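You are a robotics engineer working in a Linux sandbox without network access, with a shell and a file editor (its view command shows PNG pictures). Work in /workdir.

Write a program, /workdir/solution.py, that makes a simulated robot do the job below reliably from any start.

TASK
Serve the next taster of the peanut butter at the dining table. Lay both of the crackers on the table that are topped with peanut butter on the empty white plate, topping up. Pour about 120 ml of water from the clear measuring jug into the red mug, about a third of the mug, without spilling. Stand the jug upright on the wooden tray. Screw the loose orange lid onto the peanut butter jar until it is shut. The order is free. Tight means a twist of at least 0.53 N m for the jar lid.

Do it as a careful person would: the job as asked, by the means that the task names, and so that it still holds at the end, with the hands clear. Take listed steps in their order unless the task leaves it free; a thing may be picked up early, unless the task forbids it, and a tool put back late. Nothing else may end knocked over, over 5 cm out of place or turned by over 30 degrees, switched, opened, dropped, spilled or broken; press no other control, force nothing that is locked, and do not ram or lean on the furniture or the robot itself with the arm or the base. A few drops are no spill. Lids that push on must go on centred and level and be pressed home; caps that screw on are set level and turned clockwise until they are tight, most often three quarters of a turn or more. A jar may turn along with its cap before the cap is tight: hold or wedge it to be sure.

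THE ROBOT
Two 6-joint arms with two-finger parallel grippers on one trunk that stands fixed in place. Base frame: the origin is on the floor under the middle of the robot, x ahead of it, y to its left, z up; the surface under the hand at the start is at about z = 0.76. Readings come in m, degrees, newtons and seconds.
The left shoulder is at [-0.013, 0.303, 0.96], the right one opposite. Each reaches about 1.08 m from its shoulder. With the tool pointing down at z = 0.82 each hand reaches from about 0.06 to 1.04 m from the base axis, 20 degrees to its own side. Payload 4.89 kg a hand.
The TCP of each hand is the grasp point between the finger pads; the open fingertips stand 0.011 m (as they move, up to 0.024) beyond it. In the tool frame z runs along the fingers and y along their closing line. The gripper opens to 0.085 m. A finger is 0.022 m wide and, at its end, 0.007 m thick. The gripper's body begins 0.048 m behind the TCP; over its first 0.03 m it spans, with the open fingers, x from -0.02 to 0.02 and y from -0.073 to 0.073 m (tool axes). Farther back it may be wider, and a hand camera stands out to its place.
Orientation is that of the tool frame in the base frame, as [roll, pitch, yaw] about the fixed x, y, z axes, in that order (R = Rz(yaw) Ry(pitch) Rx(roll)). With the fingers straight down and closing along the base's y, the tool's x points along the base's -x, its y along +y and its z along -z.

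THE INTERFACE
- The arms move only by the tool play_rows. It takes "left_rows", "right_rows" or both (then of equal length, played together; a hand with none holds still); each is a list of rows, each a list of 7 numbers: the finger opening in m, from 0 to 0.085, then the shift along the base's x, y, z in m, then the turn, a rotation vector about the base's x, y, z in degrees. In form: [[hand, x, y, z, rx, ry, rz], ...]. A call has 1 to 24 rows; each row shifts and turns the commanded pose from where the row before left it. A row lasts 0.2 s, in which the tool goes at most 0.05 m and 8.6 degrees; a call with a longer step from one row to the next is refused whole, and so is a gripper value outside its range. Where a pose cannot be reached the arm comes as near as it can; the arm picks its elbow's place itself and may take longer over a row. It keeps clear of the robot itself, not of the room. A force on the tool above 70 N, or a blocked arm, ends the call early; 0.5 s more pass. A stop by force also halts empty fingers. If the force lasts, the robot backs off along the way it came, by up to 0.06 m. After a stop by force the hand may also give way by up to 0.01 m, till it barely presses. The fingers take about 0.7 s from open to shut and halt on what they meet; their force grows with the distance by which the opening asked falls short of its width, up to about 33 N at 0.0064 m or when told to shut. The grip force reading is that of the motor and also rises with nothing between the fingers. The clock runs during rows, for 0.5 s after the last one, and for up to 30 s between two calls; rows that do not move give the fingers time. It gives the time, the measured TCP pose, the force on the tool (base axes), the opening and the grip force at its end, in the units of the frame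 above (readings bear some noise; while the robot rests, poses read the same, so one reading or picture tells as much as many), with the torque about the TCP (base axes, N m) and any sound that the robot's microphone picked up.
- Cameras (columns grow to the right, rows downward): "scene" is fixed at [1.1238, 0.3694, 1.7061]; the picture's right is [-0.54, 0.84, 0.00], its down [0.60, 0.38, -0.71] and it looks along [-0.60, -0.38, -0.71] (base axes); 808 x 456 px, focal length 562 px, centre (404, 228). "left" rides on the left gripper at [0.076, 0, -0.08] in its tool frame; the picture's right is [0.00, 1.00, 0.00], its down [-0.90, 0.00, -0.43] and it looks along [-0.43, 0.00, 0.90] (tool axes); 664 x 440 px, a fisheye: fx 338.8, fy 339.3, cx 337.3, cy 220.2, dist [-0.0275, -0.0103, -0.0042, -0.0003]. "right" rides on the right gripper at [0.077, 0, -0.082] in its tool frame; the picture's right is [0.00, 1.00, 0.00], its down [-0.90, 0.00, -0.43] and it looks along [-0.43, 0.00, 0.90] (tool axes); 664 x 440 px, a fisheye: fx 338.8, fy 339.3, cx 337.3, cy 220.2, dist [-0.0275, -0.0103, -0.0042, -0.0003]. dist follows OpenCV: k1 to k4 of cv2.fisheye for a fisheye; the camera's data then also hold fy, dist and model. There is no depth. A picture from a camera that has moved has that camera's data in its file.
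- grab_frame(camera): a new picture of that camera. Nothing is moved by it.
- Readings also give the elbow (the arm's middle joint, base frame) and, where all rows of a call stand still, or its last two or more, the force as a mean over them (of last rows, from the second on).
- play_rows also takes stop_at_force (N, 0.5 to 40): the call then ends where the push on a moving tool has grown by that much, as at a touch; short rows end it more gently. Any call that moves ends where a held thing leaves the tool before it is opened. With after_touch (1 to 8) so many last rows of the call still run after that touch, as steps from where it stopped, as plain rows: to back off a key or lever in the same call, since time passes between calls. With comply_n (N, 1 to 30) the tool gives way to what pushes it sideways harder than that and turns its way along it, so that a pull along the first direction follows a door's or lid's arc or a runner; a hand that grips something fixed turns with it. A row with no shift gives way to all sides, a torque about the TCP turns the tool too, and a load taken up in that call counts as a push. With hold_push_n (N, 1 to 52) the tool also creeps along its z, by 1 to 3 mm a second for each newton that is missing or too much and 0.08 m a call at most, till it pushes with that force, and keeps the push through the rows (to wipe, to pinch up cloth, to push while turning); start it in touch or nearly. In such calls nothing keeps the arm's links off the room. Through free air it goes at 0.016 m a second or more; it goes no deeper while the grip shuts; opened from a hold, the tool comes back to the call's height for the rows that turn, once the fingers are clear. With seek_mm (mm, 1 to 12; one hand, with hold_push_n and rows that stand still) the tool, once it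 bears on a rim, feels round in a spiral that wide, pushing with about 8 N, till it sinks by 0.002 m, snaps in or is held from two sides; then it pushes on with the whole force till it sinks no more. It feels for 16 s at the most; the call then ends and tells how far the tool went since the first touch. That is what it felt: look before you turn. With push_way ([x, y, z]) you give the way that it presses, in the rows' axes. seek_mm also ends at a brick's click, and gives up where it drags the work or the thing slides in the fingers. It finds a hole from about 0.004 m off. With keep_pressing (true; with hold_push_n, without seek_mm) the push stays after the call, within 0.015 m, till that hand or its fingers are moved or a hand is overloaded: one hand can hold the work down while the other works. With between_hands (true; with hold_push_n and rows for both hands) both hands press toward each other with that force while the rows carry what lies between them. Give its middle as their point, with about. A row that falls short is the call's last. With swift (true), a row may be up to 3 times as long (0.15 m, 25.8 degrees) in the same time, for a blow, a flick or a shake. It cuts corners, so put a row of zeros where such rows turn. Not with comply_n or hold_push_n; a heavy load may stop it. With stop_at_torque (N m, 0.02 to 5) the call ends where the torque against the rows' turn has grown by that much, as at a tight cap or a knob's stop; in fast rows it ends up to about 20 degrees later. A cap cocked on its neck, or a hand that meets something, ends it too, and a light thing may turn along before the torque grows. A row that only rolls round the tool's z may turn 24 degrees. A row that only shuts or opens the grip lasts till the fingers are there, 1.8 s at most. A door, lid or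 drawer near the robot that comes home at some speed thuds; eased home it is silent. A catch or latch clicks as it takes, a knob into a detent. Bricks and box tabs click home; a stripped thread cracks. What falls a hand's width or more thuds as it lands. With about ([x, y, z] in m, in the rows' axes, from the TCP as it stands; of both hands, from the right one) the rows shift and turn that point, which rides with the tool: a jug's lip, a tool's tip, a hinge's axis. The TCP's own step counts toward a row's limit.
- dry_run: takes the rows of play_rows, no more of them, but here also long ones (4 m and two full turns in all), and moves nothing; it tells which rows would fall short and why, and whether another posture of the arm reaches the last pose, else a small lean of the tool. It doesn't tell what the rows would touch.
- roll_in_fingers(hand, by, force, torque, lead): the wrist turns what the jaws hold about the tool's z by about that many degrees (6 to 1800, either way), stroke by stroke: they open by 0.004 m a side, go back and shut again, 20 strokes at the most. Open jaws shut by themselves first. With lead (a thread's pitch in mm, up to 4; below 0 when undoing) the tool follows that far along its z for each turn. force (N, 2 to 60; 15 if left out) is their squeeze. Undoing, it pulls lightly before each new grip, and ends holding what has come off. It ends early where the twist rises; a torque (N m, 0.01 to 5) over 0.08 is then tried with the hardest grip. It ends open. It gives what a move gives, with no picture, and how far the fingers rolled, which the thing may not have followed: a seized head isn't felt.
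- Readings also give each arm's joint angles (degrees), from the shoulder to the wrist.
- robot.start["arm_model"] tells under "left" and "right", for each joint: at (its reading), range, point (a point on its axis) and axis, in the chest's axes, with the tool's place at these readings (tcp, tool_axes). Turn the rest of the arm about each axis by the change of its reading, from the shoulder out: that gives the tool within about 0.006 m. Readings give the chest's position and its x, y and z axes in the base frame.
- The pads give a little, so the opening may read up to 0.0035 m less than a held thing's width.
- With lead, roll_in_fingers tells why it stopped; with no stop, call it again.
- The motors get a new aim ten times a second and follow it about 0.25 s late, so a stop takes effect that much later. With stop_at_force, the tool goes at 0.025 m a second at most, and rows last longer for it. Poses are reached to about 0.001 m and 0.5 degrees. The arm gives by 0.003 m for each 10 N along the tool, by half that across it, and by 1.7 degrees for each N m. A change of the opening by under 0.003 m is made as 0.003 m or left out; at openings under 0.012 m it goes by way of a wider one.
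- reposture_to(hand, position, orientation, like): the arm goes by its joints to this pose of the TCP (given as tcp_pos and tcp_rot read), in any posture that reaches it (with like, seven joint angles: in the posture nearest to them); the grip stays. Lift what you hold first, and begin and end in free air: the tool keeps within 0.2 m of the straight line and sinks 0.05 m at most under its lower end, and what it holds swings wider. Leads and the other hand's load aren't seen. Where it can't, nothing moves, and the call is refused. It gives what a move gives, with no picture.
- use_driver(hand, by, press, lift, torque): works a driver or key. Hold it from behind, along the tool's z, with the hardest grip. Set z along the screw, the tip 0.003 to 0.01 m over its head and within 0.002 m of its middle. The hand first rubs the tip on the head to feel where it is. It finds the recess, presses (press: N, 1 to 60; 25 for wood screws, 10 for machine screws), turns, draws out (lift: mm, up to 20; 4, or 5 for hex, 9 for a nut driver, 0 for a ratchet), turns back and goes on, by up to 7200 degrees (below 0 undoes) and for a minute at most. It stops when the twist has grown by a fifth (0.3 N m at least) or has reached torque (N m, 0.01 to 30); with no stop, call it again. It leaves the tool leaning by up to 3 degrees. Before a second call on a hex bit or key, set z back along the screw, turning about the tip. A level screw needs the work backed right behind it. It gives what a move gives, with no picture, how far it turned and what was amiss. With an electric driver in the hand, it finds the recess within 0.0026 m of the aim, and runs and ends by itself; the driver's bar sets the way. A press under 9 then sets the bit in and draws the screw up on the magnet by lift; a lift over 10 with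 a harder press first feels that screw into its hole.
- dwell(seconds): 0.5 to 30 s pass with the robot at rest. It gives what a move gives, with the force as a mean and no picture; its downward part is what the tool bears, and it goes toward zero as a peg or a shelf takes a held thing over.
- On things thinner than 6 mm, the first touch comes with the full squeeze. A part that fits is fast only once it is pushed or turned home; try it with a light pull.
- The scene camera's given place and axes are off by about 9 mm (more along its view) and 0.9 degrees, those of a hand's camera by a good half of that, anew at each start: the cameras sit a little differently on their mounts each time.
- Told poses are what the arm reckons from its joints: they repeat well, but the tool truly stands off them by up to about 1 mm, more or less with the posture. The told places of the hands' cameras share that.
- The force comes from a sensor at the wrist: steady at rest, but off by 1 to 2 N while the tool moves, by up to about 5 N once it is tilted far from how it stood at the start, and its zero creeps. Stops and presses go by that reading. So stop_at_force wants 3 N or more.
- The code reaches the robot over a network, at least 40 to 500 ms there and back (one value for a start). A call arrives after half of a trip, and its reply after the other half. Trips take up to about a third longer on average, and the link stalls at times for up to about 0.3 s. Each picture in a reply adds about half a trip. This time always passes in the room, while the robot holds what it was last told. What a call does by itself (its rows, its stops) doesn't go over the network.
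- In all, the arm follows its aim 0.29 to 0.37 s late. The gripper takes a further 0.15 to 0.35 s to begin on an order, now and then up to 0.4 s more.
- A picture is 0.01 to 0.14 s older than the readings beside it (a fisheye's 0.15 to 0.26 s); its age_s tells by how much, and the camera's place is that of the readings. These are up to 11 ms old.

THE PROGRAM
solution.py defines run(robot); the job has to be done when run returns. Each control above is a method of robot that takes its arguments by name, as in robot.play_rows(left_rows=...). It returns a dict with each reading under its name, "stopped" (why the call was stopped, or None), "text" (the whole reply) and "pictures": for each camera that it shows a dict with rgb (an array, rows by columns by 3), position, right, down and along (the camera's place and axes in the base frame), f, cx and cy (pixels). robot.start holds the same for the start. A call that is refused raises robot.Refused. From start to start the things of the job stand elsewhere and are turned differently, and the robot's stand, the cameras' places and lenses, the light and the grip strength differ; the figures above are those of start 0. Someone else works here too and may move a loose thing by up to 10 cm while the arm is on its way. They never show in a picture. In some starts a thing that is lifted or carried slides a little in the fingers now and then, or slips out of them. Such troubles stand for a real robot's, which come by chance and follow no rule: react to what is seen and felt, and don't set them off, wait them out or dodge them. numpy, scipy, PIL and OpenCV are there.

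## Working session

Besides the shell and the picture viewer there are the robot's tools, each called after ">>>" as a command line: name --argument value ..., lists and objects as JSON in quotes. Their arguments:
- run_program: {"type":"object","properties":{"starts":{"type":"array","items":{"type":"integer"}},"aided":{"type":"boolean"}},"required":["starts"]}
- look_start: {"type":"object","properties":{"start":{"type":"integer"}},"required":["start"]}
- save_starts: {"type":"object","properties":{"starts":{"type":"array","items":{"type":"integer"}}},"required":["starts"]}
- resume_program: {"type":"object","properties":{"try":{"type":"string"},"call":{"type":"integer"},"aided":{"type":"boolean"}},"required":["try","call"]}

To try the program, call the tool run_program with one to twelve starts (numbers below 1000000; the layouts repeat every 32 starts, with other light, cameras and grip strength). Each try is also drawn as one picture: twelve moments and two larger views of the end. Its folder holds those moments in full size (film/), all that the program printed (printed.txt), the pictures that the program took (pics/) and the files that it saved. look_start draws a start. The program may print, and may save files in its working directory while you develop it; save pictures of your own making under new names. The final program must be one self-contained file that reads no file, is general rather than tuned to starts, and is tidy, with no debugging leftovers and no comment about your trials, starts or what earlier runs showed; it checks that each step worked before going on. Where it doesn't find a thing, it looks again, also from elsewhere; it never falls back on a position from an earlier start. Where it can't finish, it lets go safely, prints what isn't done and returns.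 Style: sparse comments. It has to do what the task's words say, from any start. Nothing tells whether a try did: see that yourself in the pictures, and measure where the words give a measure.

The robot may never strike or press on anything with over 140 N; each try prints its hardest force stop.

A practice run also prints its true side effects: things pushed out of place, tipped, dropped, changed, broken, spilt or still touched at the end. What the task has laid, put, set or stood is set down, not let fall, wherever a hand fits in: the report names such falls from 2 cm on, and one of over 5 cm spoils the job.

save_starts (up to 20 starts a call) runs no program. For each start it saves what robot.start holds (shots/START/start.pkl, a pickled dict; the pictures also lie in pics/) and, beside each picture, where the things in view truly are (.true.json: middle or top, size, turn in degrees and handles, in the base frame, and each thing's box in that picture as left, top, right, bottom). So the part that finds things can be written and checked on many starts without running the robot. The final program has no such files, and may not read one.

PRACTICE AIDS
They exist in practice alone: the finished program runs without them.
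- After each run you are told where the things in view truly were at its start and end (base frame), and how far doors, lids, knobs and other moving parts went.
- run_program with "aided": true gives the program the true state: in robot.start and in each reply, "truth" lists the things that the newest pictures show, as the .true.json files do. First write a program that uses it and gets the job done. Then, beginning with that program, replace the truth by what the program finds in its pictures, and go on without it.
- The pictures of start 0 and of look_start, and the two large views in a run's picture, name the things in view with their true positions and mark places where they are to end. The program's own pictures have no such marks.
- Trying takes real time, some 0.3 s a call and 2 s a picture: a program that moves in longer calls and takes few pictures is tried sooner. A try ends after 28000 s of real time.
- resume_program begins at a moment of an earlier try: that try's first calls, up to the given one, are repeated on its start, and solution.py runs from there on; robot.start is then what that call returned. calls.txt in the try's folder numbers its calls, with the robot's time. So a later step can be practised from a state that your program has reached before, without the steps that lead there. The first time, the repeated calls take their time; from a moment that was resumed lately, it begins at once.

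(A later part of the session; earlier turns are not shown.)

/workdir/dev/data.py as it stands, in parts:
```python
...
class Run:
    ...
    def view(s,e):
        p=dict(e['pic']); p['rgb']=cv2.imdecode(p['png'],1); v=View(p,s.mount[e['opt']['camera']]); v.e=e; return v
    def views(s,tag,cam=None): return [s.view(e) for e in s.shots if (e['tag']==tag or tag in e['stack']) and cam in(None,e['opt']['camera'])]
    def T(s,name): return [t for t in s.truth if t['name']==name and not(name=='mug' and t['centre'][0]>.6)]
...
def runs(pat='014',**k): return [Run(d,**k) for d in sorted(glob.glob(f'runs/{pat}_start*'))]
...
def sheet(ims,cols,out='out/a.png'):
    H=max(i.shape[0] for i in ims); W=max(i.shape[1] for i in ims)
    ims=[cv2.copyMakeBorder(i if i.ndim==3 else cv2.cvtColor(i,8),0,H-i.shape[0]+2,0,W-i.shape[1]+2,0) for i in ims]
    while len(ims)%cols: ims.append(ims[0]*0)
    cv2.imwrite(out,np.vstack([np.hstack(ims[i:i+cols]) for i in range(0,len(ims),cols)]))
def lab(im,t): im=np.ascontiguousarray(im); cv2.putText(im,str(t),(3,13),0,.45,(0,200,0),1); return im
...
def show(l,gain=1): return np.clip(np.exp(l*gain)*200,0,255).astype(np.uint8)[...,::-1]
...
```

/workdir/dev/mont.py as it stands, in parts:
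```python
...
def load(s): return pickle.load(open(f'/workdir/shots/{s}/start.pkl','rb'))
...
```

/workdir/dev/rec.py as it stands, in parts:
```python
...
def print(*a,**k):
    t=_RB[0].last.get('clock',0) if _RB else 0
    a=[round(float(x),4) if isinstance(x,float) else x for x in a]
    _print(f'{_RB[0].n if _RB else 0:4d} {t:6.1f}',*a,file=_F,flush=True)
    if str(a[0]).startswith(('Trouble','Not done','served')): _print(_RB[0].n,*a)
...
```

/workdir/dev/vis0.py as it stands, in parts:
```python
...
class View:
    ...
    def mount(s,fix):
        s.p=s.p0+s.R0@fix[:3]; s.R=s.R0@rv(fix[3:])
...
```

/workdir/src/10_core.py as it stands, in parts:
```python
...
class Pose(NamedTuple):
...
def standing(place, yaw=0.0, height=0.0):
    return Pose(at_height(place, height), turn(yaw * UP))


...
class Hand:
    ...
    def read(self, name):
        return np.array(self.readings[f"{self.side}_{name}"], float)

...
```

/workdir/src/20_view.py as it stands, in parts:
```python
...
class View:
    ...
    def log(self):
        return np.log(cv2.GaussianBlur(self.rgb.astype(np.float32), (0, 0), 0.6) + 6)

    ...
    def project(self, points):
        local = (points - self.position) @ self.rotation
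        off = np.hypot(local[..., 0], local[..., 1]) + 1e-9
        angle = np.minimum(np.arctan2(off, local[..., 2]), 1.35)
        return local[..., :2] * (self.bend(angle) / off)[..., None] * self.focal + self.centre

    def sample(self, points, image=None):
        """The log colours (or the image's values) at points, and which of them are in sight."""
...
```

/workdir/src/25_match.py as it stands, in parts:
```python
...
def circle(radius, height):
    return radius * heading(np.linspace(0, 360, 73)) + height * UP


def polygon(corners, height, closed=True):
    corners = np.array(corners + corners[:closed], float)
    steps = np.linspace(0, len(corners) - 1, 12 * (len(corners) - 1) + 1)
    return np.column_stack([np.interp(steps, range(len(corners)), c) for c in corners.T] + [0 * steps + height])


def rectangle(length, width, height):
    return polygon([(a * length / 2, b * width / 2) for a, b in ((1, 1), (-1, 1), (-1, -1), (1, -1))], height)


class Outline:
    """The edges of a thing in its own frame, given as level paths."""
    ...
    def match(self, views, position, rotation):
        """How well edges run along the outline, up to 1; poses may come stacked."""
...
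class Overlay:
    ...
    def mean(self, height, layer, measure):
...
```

View /workdir/runs/015_start0/film.png

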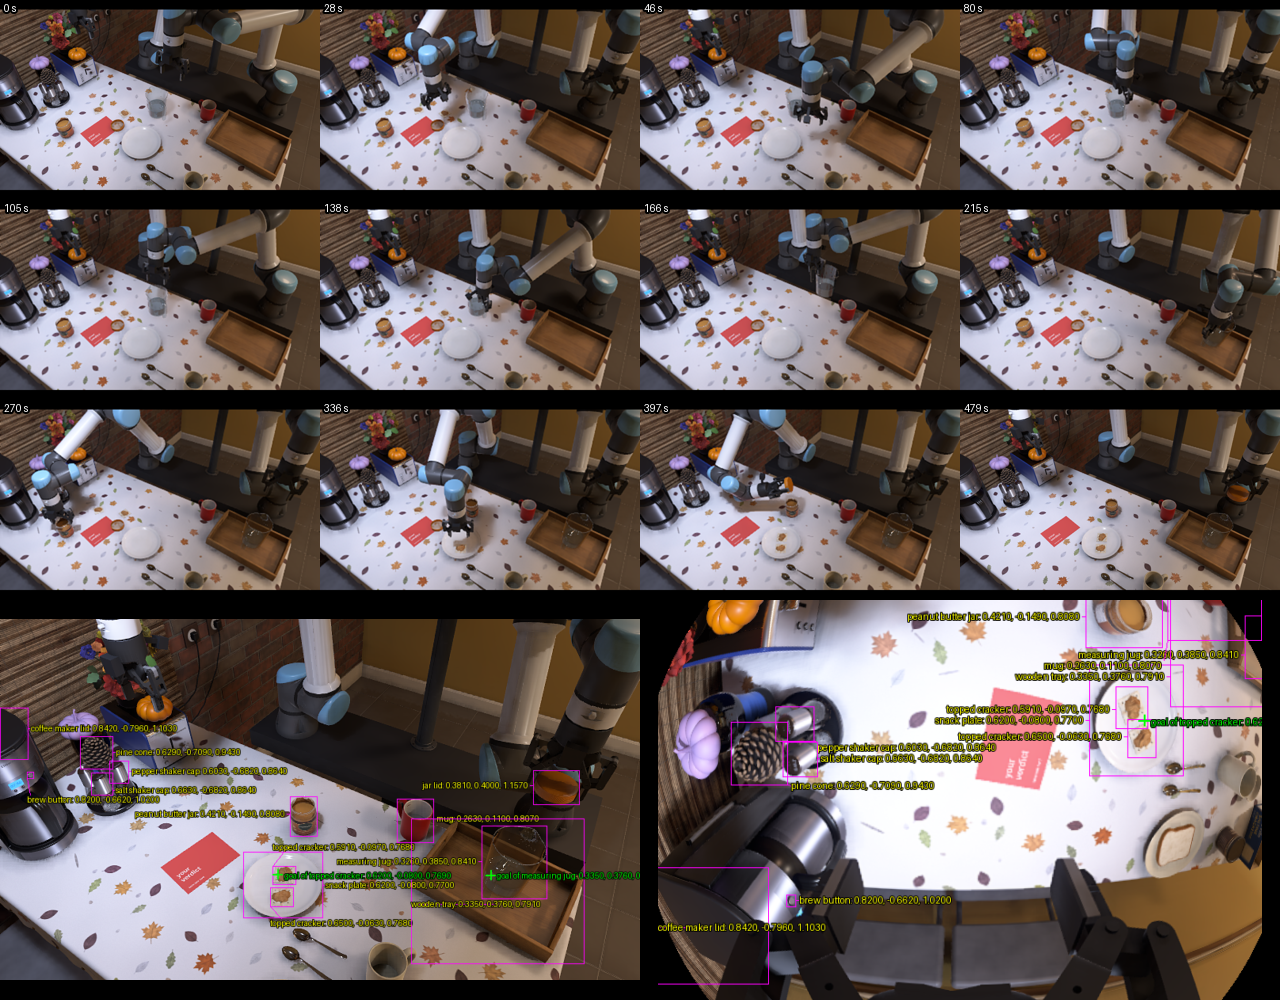

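```bash
cd /workdir; cat > dev/show.py <<'E'
# show.py rundir n0 n1 [cols] : pictures and readings of calls n0..n1
import sys; exec(open('/workdir/dev/data.py').read())
import pickle
d=sys.argv[1]; n0,n1=int(sys.argv[2]),int(sys.argv[3]); cols=int(sys.argv[4]) if len(sys.argv)>4 else 3
L=pickle.load(open(d+'/log.pkl','rb'))['log']; ims=[]
for e in L:
    if not n0<=e['n']<=n1: continue
    s=e['state']
    print(e['n'],round(s['clock'],1),e['call'],'>'.join(x for x in e['stack'] if x not in('attempt','do','play','sweep','call'))[-50:],e['opt'],end=' ')
    if 'pic' in e:
        ims.append(lab(cv2.imdecode(e['pic']['png'],1)[...,::-1],f"{e['n']} {e['opt']['camera']}")); 
        print([(t['name'],t['centre'],t['yaw']) for t in e['truth'] or [] if t['name'] in('jar lid','peanut butter jar')] if '-t' in sys.argv else '')
    else:
        print(*[f"\n      {h[0]} {np.array(s[h+'_tcp_pos'])} {s[h+'_tcp_rot']} w{s[h+'_grip_width']} F{s[h+'_force']} M{s[h+'_moment']}" for h in('left','right') if '-'+h[0] in sys.argv],s.get('stopped') or '')
if ims: sheet(ims,min(cols,len(ims)))
E
python3 dev/show.py runs/015_start0 193 226 3 -t -l
```

```text
193 398.0 dwell fetch_lid>hand_over>g>check_hold>look>wait {'seconds': 0.5} 
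      l [0.3807 0.3993 1.1588] [-179.7, 0.1, 179.6] w0.0699 F[-0.6, 0.3, 0.4] M[-0.05, -0.09, 0.01] 
194 398.0 grab_frame fetch_lid>hand_over>g>check_hold>look {'camera': 'right'} [('peanut butter jar', [0.421, -0.149, 0.808], 133.0), ('jar lid', [0.446, -0.142, 1.003], -10.0)]
195 400.2 play_rows fetch_lid>hand_over>grip {} 
      l [0.3807 0.3993 1.1588] [-179.7, 0.1, 179.6] w0.0851 F[-0.4, 0.6, 0.8] M[-0.08, -0.05, 0.01] 
196 403.6 play_rows fetch_lid>hand_over>go>move {} 
      l [ 0.4036 -0.0521  1.1429] [179.8, -0.1, -154.8] w0.0851 F[-0.5, 0.4, 1.2] M[-0.06, -0.06, 0.01] 
197 406.8 play_rows fetch_lid>hand_over>move {} 
      l [ 0.4036 -0.0508  1.0434] [-110.4, 0.1, -154.7] w0.0851 F[1.8, -0.8, 1.6] M[0.14, 0.3, -0.1] 
198 407.9 dwell fetch_lid>hand_over>look>wait {'seconds': 0.5} 
      l [ 0.4038 -0.051   1.0435] [-110.4, 0.1, -154.7] w0.0851 F[1.9, -0.9, 2.0] M[0.2, 0.33, -0.1] 
199 407.9 grab_frame fetch_lid>hand_over>look {'camera': 'left'} [('peanut butter jar', [0.421, -0.149, 0.808], 133.0), ('jar lid', [0.446, -0.142, 1.003], -10.0)]
200 409.8 play_rows fetch_lid>hand_over>move {} 
      l [ 0.4297 -0.1067  1.0201] [-110.4, 0.1, -154.7] w0.0851 F[1.1, -0.7, 1.8] M[0.17, 0.27, -0.03] 
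201 412.2 play_rows fetch_lid>hand_over>approach>move {'stop_at_force': 8} 
      l [ 0.4431 -0.1362  1.0072] [-110.4, 0.1, -154.7] w0.0851 F[1.5, -0.7, 1.5] M[0.13, 0.27, -0.08] 
202 414.6 play_rows fetch_lid>hand_over>grip {} 
      l [ 0.4431 -0.1351  1.0072] [-110.7, 0.0, -154.9] w0.0733 F[0.2, 1.8, 1.5] M[0.76, 0.25, -0.42] 
203 416.8 play_rows fetch_lid>hand_over>release>grip {} 
      l [ 0.4433 -0.1362  1.0078] [-110.5, 0.0, -154.9] w0.0733 F[1.2, -1.1, 1.3] M[0.13, 0.25, -0.02] 
204 418.5 play_rows fetch_lid>hand_over>move {} 
      l [ 0.4434 -0.1364  1.0078] [-110.5, 0.0, -154.9] w0.0733 F[1.6, -1.1, 1.7] M[0.18, 0.28, -0.07] 
205 420.2 play_rows fetch_lid>hand_over>move {} 
      l [ 0.4197 -0.0851  1.0285] [-110.5, 0.0, -154.9] w0.0733 F[2.3, -1.3, 1.4] M[0.17, 0.3, -0.14] 
206 423.9 play_rows hold_jar>move {} 
      l [ 0.4192 -0.0321  1.0142] [-148.3, 14.0, -175.8] w0.0733 F[1.3, -0.9, 1.4] M[0.19, 0.23, -0.01] 
207 427.7 play_rows hold_jar>move {} 
      l [0.4198 0.0217 1.0002] [179.7, -0.1, 155.0] w0.0733 F[-0.5, -0.4, 0.8] M[0.06, -0.08, 0.01] 
208 429.0 play_rows hold_jar>grip {} 
      l [0.4198 0.0218 1.0003] [179.8, 0.0, 155.0] w0.0733 F[-0.2, -0.4, 0.4] M[0.06, -0.04, 0.01] 
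209 431.5 play_rows hold_jar>move {} 
      l [0.4197 0.0217 1.0003] [179.8, 0.0, 155.0] w0.0733 F[-0.5, -0.5, 0.4] M[0.07, -0.06, 0.01] 
210 432.7 dwell hold_jar>look>wait {'seconds': 0.5} 
      l [0.4197 0.0218 1.0003] [179.8, 0.0, 155.0] w0.0733 F[-0.1, -0.1, 0.7] M[0.01, -0.01, 0.01] 
211 432.7 grab_frame hold_jar>look {'camera': 'right'} [('peanut butter jar', [0.421, -0.149, 0.808], 133.0), ('jar lid', [0.42, 0.021, 0.991], -89.0)]
212 435.0 play_rows hold_jar>move {} 
      l [0.4199 0.0218 1.0003] [179.8, -0.1, 155.0] w0.0733 F[-0.2, -0.4, 0.8] M[0.06, -0.04, 0.01] 
213 437.5 play_rows hold_jar>approach>move {'stop_at_force': 8} 
      l [0.4198 0.0217 1.0003] [179.8, -0.1, 155.0] w0.0733 F[0.1, -0.6, 0.7] M[0.08, 0.01, 0.01] 
214 440.0 play_rows hold_jar>grip {} 
      l [0.4198 0.0218 1.0003] [179.8, -0.1, 155.0] w0.0733 F[-0.2, -0.5, 0.9] M[0.07, -0.03, 0.01] 
215 443.0 play_rows seat_lid>go>move {} 
      l [ 0.4733 -0.1818  0.9594] [179.9, 0.2, 150.3] w0.0733 F[-0.9, 0.6, 0.5] M[-0.08, -0.11, 0.01] 
216 444.1 dwell seat_lid>look>wait {'seconds': 0.5} 
      l [ 0.4734 -0.1816  0.9596] [179.9, 0.2, 150.3] w0.0733 F[-0.3, 0.4, 0.6] M[-0.06, -0.02, 0.01] 
217 444.1 grab_frame seat_lid>look {'camera': 'left'} [('peanut butter jar', [0.421, -0.148, 0.808], 133.0), ('jar lid', [0.473, -0.182, 0.954], -96.0)]
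218 445.5 dwell seat_lid>g>check_hold>look>wait {'seconds': 0.5} 
      l [ 0.4734 -0.1816  0.9596] [179.9, 0.2, 150.3] w0.0733 F[-0.2, 0.8, 0.8] M[-0.11, -0.01, 0.01] 
219 445.5 grab_frame seat_lid>g>check_hold>look {'camera': 'left'} [('peanut butter jar', [0.421, -0.149, 0.808], 133.0), ('jar lid', [0.473, -0.182, 0.954], -96.0)]
220 447.9 play_rows seat_lid>move {} 
      l [ 0.4258 -0.1501  0.8849] [179.9, -0.9, 149.8] w0.0733 F[-0.4, -0.2, 0.7] M[0.04, -0.05, 0.01] 
221 449.6 play_rows seat_lid>move {} 
      l [ 0.4255 -0.15    0.8752] [179.9, -0.9, 149.8] w0.0733 F[-0.6, -0.4, 1.1] M[0.06, -0.08, 0.01] 
222 450.8 dwell seat_lid>look>wait {'seconds': 0.5} 
      l [ 0.4255 -0.15    0.8753] [179.9, -0.9, 149.8] w0.0733 F[-0.5, -0.2, 1.2] M[0.04, -0.07, 0.02] 
223 450.8 grab_frame seat_lid>look {'camera': 'right'} [('peanut butter jar', [0.421, -0.149, 0.808], 133.0), ('jar lid', [0.425, -0.15, 0.87], -97.0)]
224 452.3 play_rows seat_lid>g>feel {'stop_at_force': 4} 
      l [ 0.4255 -0.1502  0.8713] [179.9, -0.9, 149.8] w0.0733 F[-0.2, 0.0, 1.2] M[0.0, -0.04, 0.02] stopped in row 3 (left hand): the force on the tool changed by as much as was asked; the commanded pose now lies on the row's line, as far along as the tool got
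225 459.1 play_rows seat_lid {'hold_push_n': 8, 'seek_mm': 6} 
      l [ 0.4212 -0.1483  0.8582] [-179.8, -0.6, 150.3] w0.0733 F[-1.3, -0.3, 1.4] M[0.03, -0.06, 0.02] stopped in row 3 (left hand): it sank and bears again, or is held from two sides; the commanded pose is now the measured one
226 460.4 play_rows recover>rest>go>move {} 
      l [ 0.4218 -0.1484  0.8762] [-179.8, -0.5, 150.2] w0.0733 F[-0.5, -0.6, 0.5] M[0.08, -0.07, 0.0] 
```

View /workdir/out/a.png

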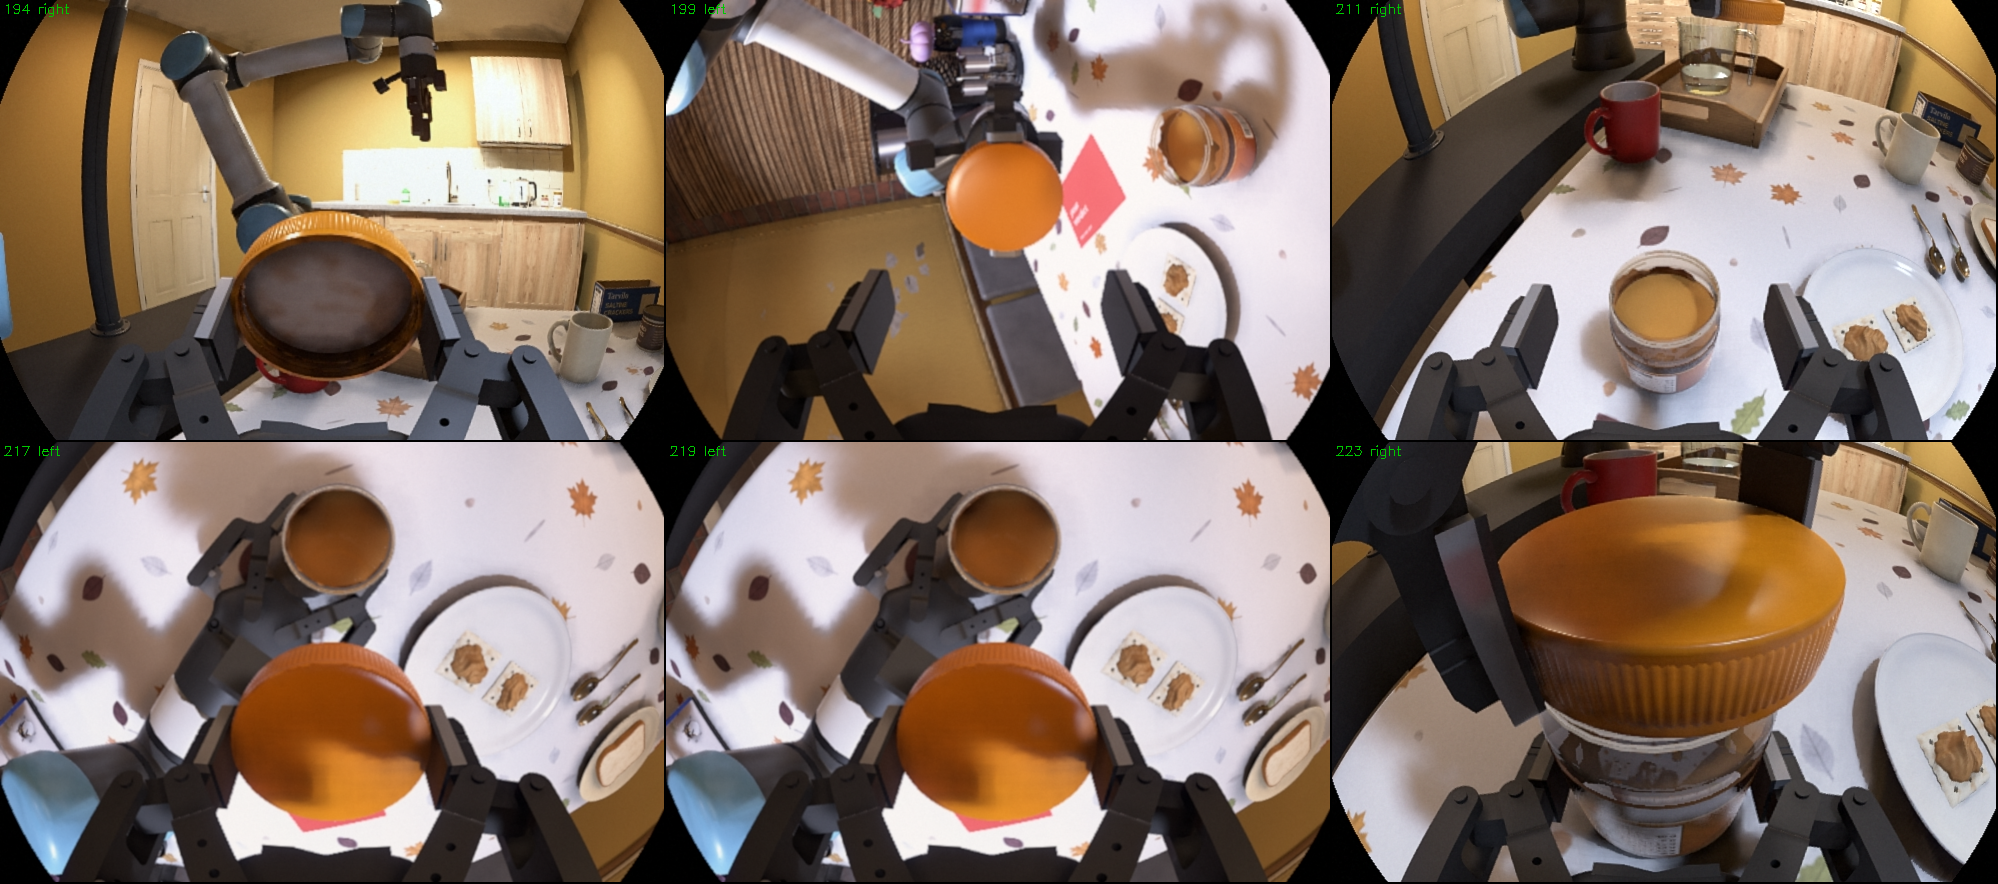

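```bash
cd /workdir; cat > dev/l1.py <<'E'
exec(open('/workdir/dev/data.py').read())
ims=[]
for r in runs('015'):
    for e in r.shots:
        if 'check_hold' in e['stack'] and ('hand_over' in e['stack'] or 'seat_lid' in e['stack']):
            v=r.view(e); h=e['opt']['camera']; s=e['state']
            tool=Pose(np.array(s[h+'_tcp_pos']),Rotation.from_euler('xyz',s[h+'_tcp_rot'],degrees=True).as_matrix())
            t=[t for t in e['truth'] if t['name']=='jar lid'][0]
            loc=(np.array(t['centre'])-tool.position)@tool.rotation
            print(r.name,h,loc*1e3,r.mount[h]*[1e3,1e3,1e3,1,1,1])
            im=cv2.resize(v.rgb[...,::-1],None,fx=3,fy=3,interpolation=cv2.INTER_CUBIC)
            for rad,dz,col in((.0365,-.009,(0,255,0)),(.0365,.009,(255,0,0))):
                P=tool.position+(circle(rad,dz)+loc*[1,0,1])@tool.rotation.T
                for p in v.project(P): cv2.circle(im,tuple(np.rint(p*3+1).astype(int).tolist()),2,col,-1)
            ims.append(im[560:1250,600:1400])
sheet(ims,2)
E
python3 dev/l1.py
```

```text
0 right [ 0.3448 -0.1681  9.7171] [  3.7152  -2.7001 -12.4421   0.002    0.3402   0.293 ]
0 left [ 0.1688 -0.5554  5.5985] [  4.423    1.2423 -13.9915  -0.7073  -0.4249   0.0629]
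1 right [-0.7741  0.0684  9.19  ] [-1.635  -2.8062  0.2299 -0.2638 -0.1157  0.3782]
1 left [-1.1641  0.4864  9.2075] [ 6.029  -0.9328 -0.504   0.0328 -0.5502  0.2064]
```

View /workdir/out/a.png

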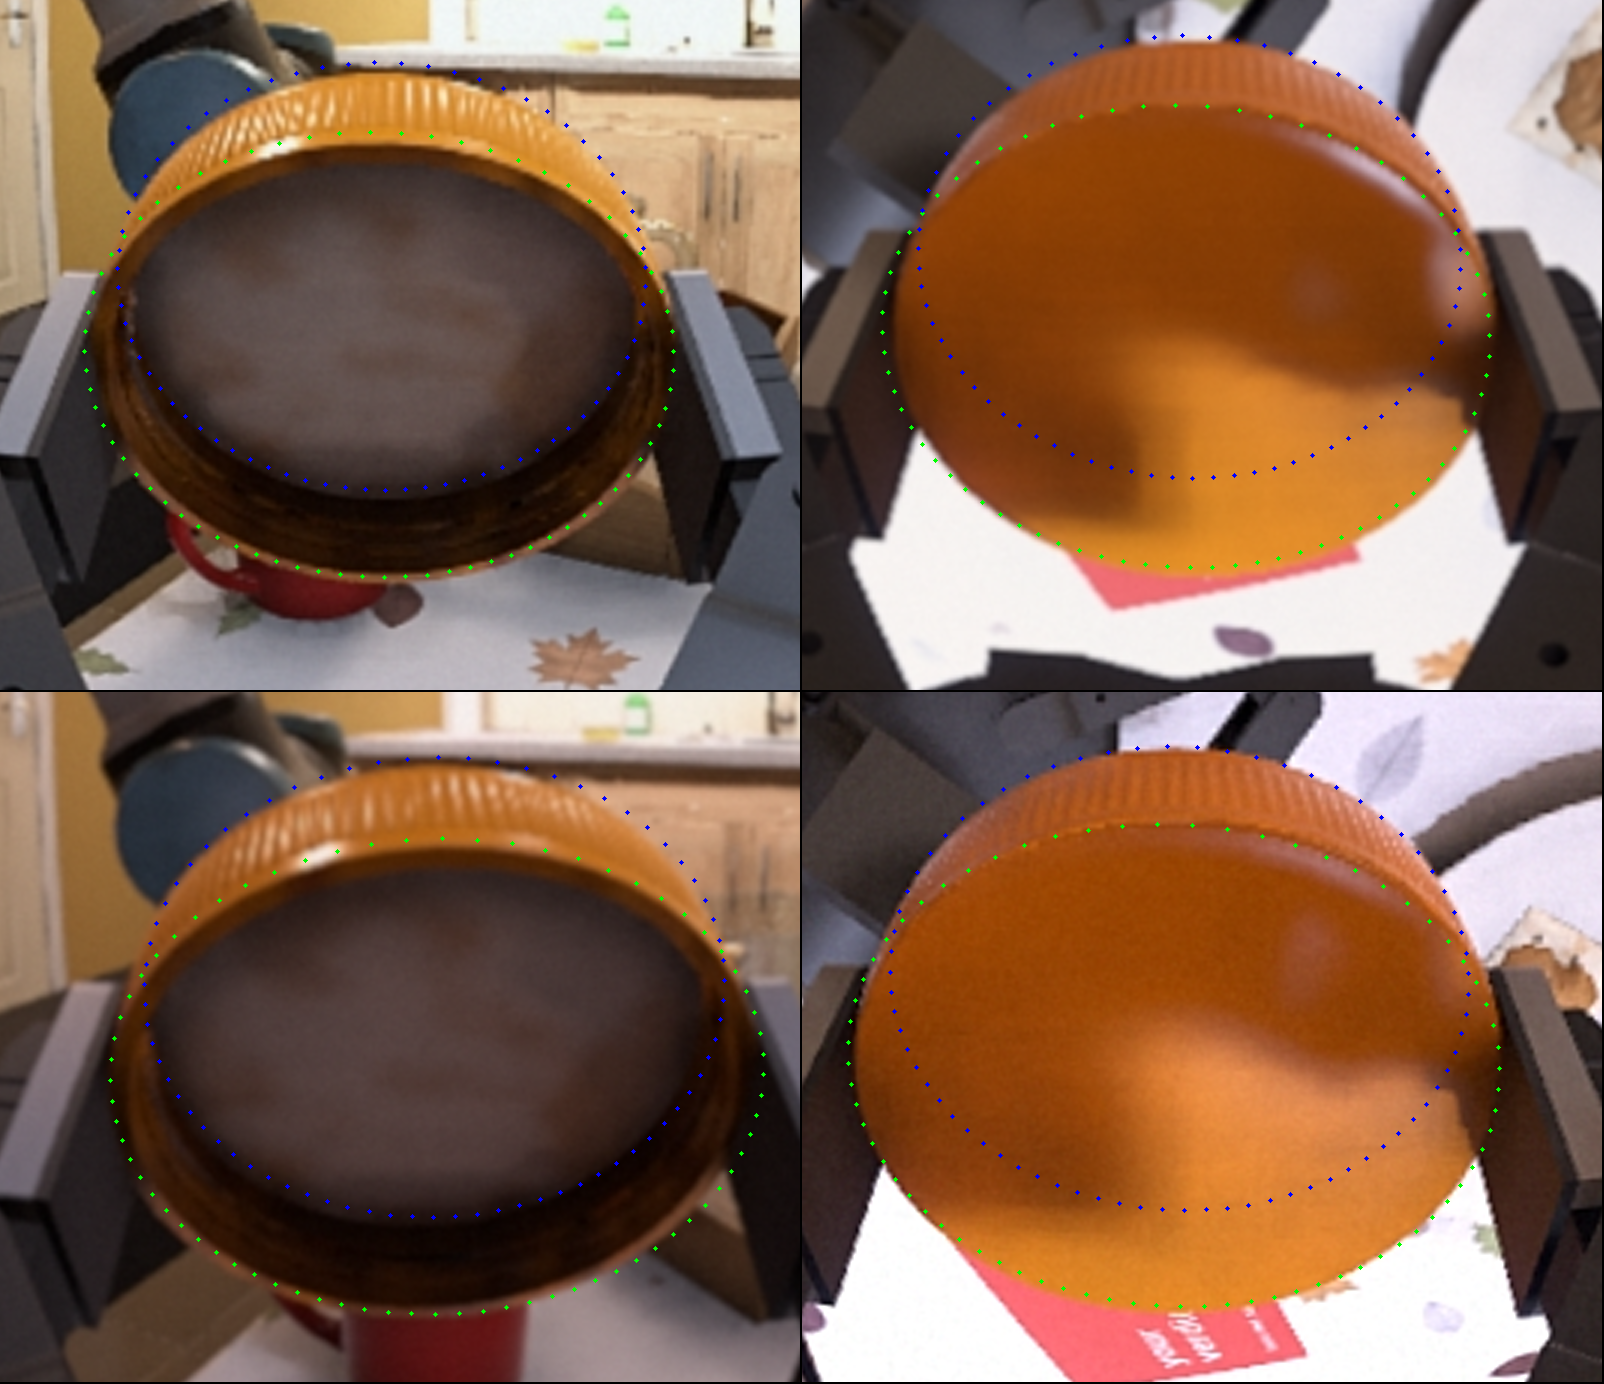

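```bash
cd /workdir; cat > dev/t1.py <<'E'
exec(open('/workdir/dev/data.py').read())
ims=[]
for r in runs('015'):
    t=r.T('wooden tray')[0]; P=standing(t['centre'],t['yaw']); print(t)
    for v in r.views('survey','left')[:2]+r.views('stand_jug')[:1]:
        im=cv2.resize(v.rgb[...,::-1],None,fx=1,fy=1,interpolation=cv2.INTER_CUBIC)
        for path,col in((rectangle(.34,.25,.04),(0,255,0)),(rectangle(.31,.22,.0085),(255,0,0))):
            for p in v.project(P.position+path@P.rotation.T): cv2.circle(im,tuple(np.rint(p).astype(int).tolist()),1,col,-1)
        ims.append(im)
sheet(ims,3)
E
python3 dev/t1.py
```

```text
{'name': 'wooden tray', 'centre': [0.335, 0.376, 0.791], 'size': [0.34, 0.25, 0.062], 'yaw': -95.0, 'tilt': 0, 'foot_top_z': [0.76, 0.822], 'handles': [[0.35, 0.54, 0.816], [0.32, 0.212, 0.816]]}
{'name': 'wooden tray', 'centre': [0.424, 0.364, 0.791], 'size': [0.34, 0.25, 0.062], 'yaw': -39.0, 'tilt': 0, 'foot_top_z': [0.76, 0.822], 'handles': [[0.297, 0.469, 0.816], [0.551, 0.259, 0.816]]}
```

View /workdir/out/a.png

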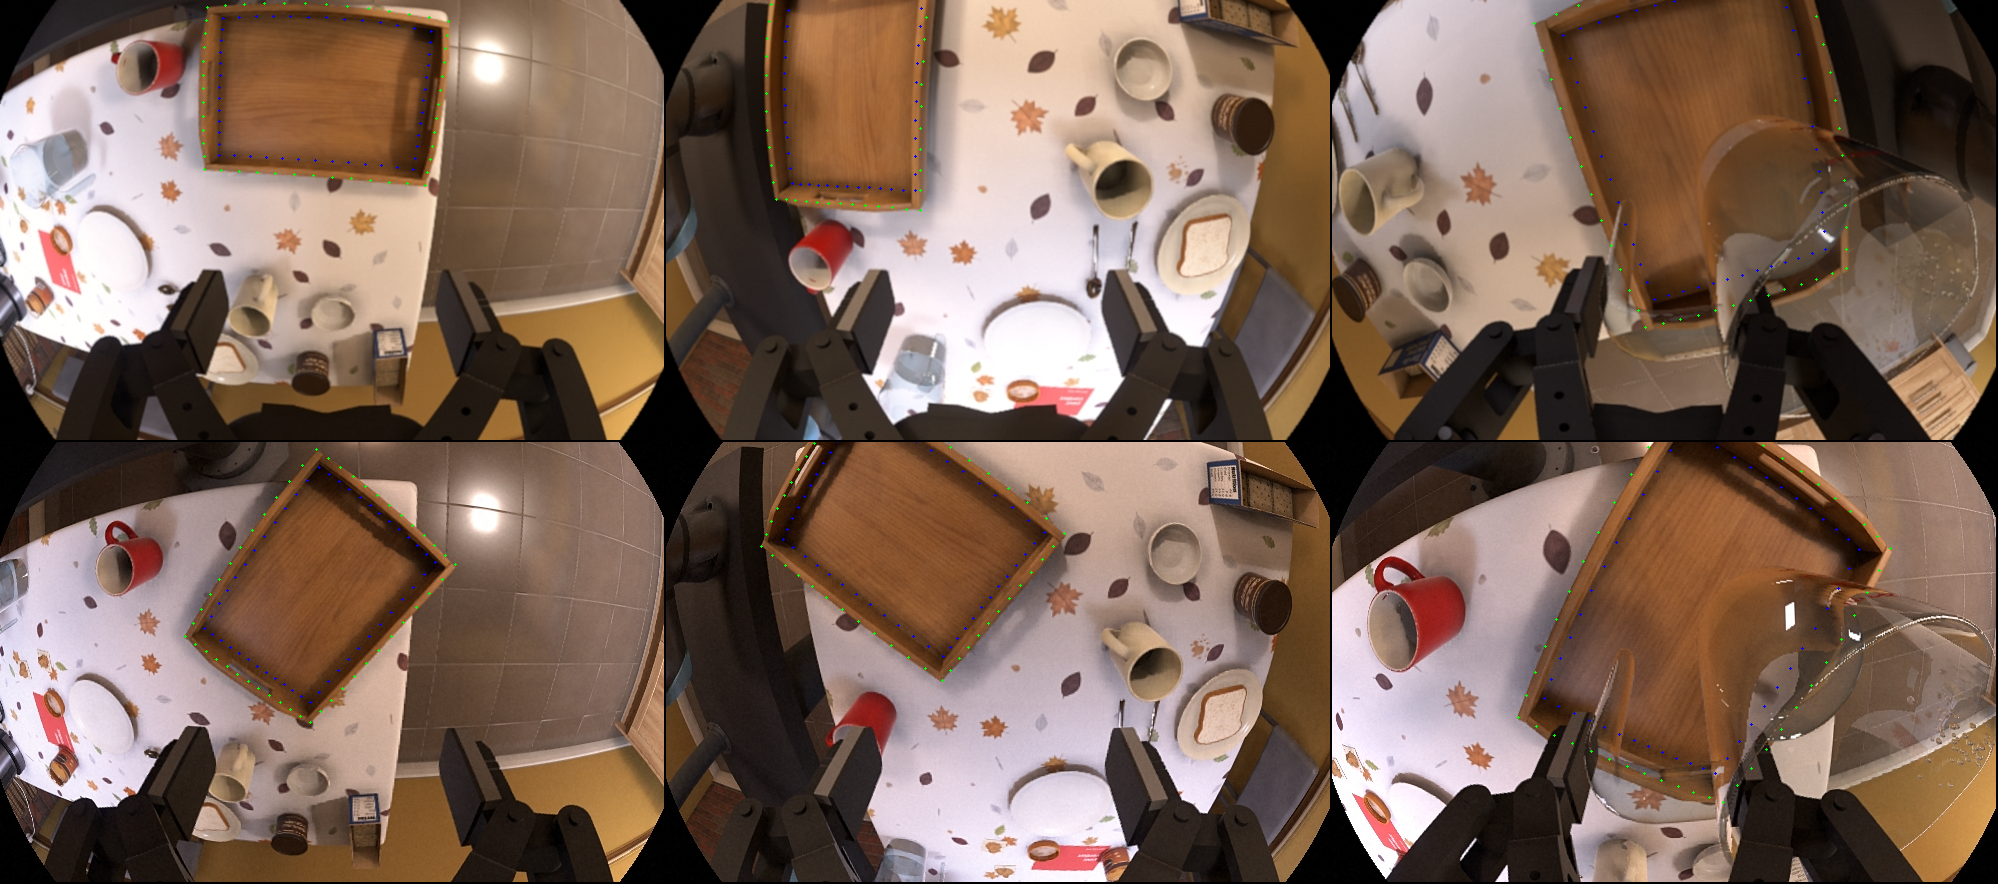

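```bash
cd /workdir; cat > dev/t2.py <<'E'
exec(open('/workdir/dev/data.py').read())
D=[]
for r in runs('015')+runs('014')[:6]:
    t=r.T('wooden tray')[0]; P=standing(t['centre'],t['yaw'])
    V=[v for v in (r.views('survey','left') or [r.view(e) for e in r.shots if e['opt']['camera']=='left']) if (lambda s:s.mean()>.6)(v.sample(P.position+rectangle(.34,.25,.04)@P.rotation.T)[1])][:3]
    D.append((P,V))
print([len(v) for _,v in D])
hs=np.arange(0,.07,.004)
for name,mk,rng in(('long',lambda w,h:Outline(*(polygon([(-.15,s*w),(.15,s*w)],h,False) for s in(1,-1))),np.arange(.105,.13,.002)),('end',lambda w,h:Outline(*(polygon([(s*w,-.1),(s*w,.1)],h,False) for s in(1,-1))),np.arange(.151,.176,.002))):
    print(name,'  ',(hs*1e3).astype(int))
    for w in rng:
        print(f'{w:.3f}',np.array([int(100*np.mean([mk(w,h).match(V,*P) for P,V in D if V])) for h in hs]))
E
python3 dev/t2.py
```

```text
[3, 3, 2, 2, 2, 2, 2, 2]
long    [ 0  4  8 12 16 20 24 28 32 36 40 44 48 52 56 60 64 68]
0.105 [54 50 50 58 63 60 51 46 38 30 28 37 51 54 54 51 44 34]
0.107 [51 48 52 62 68 64 57 50 39 32 32 48 56 59 58 51 42 34]
0.109 [48 44 53 64 69 65 62 53 42 38 44 58 64 65 58 48 40 35]
0.111 [46 47 58 63 63 63 63 55 47 47 66 72 70 67 59 49 37 34]
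0.113 [51 56 63 63 57 57 57 55 53 62 82 83 76 68 59 46 35 31]
0.115 [58 64 65 60 54 51 49 53 60 76 85 86 82 71 58 42 33 26]
0.117 [62 66 64 58 53 51 49 55 68 82 83 80 79 69 55 40 32 27]
0.119 [66 64 62 57 53 48 48 54 72 84 81 73 70 66 52 42 34 31]
0.121 [72 65 58 56 50 44 47 55 71 85 85 81 71 62 48 41 34 31]
0.123 [74 72 60 54 48 48 50 58 71 83 90 88 77 57 43 37 31 25]
0.125 [77 74 66 57 53 52 54 62 72 77 86 86 77 53 41 34 27 21]
0.127 [72 70 67 64 60 56 59 66 74 74 75 77 66 48 37 31 26 22]
0.129 [61 62 65 66 61 60 63 71 72 69 63 57 47 40 36 31 28 24]
end    [ 0  4  8 12 16 20 24 28 32 36 40 44 48 52 56 60 64 68]
0.151 [48 53 56 58 60 60 58 56 56 55 51 45 35 29 31 36 40 43]
0.153 [50 54 56 61 64 61 60 62 59 57 53 48 42 42 39 43 45 44]
0.155 [52 54 57 62 65 61 62 65 64 61 55 51 49 53 56 53 51 46]
0.157 [55 59 63 64 63 62 64 63 63 61 56 52 56 63 72 71 61 51]
0.159 [58 62 65 63 58 59 62 59 57 55 51 53 61 69 78 81 71 59]
0.161 [63 66 66 62 56 57 53 52 51 49 49 56 65 74 80 79 75 65]
0.163 [64 65 63 59 57 57 50 46 48 48 52 61 69 76 79 76 69 62]
0.165 [66 63 60 58 58 56 51 47 46 46 50 60 70 78 79 77 70 60]
0.167 [67 64 61 58 58 57 52 50 47 45 48 60 70 78 81 79 71 59]
0.169 [69 69 65 60 60 60 57 53 51 51 55 62 74 79 83 81 72 58]
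0.171 [67 69 67 65 63 60 57 54 52 54 61 67 74 77 77 75 66 51]
0.173 [60 60 64 64 63 60 56 53 53 57 65 71 72 71 67 60 51 40]
0.175 [57 53 56 57 59 58 54 49 51 58 65 68 66 60 55 44 34 28]
```

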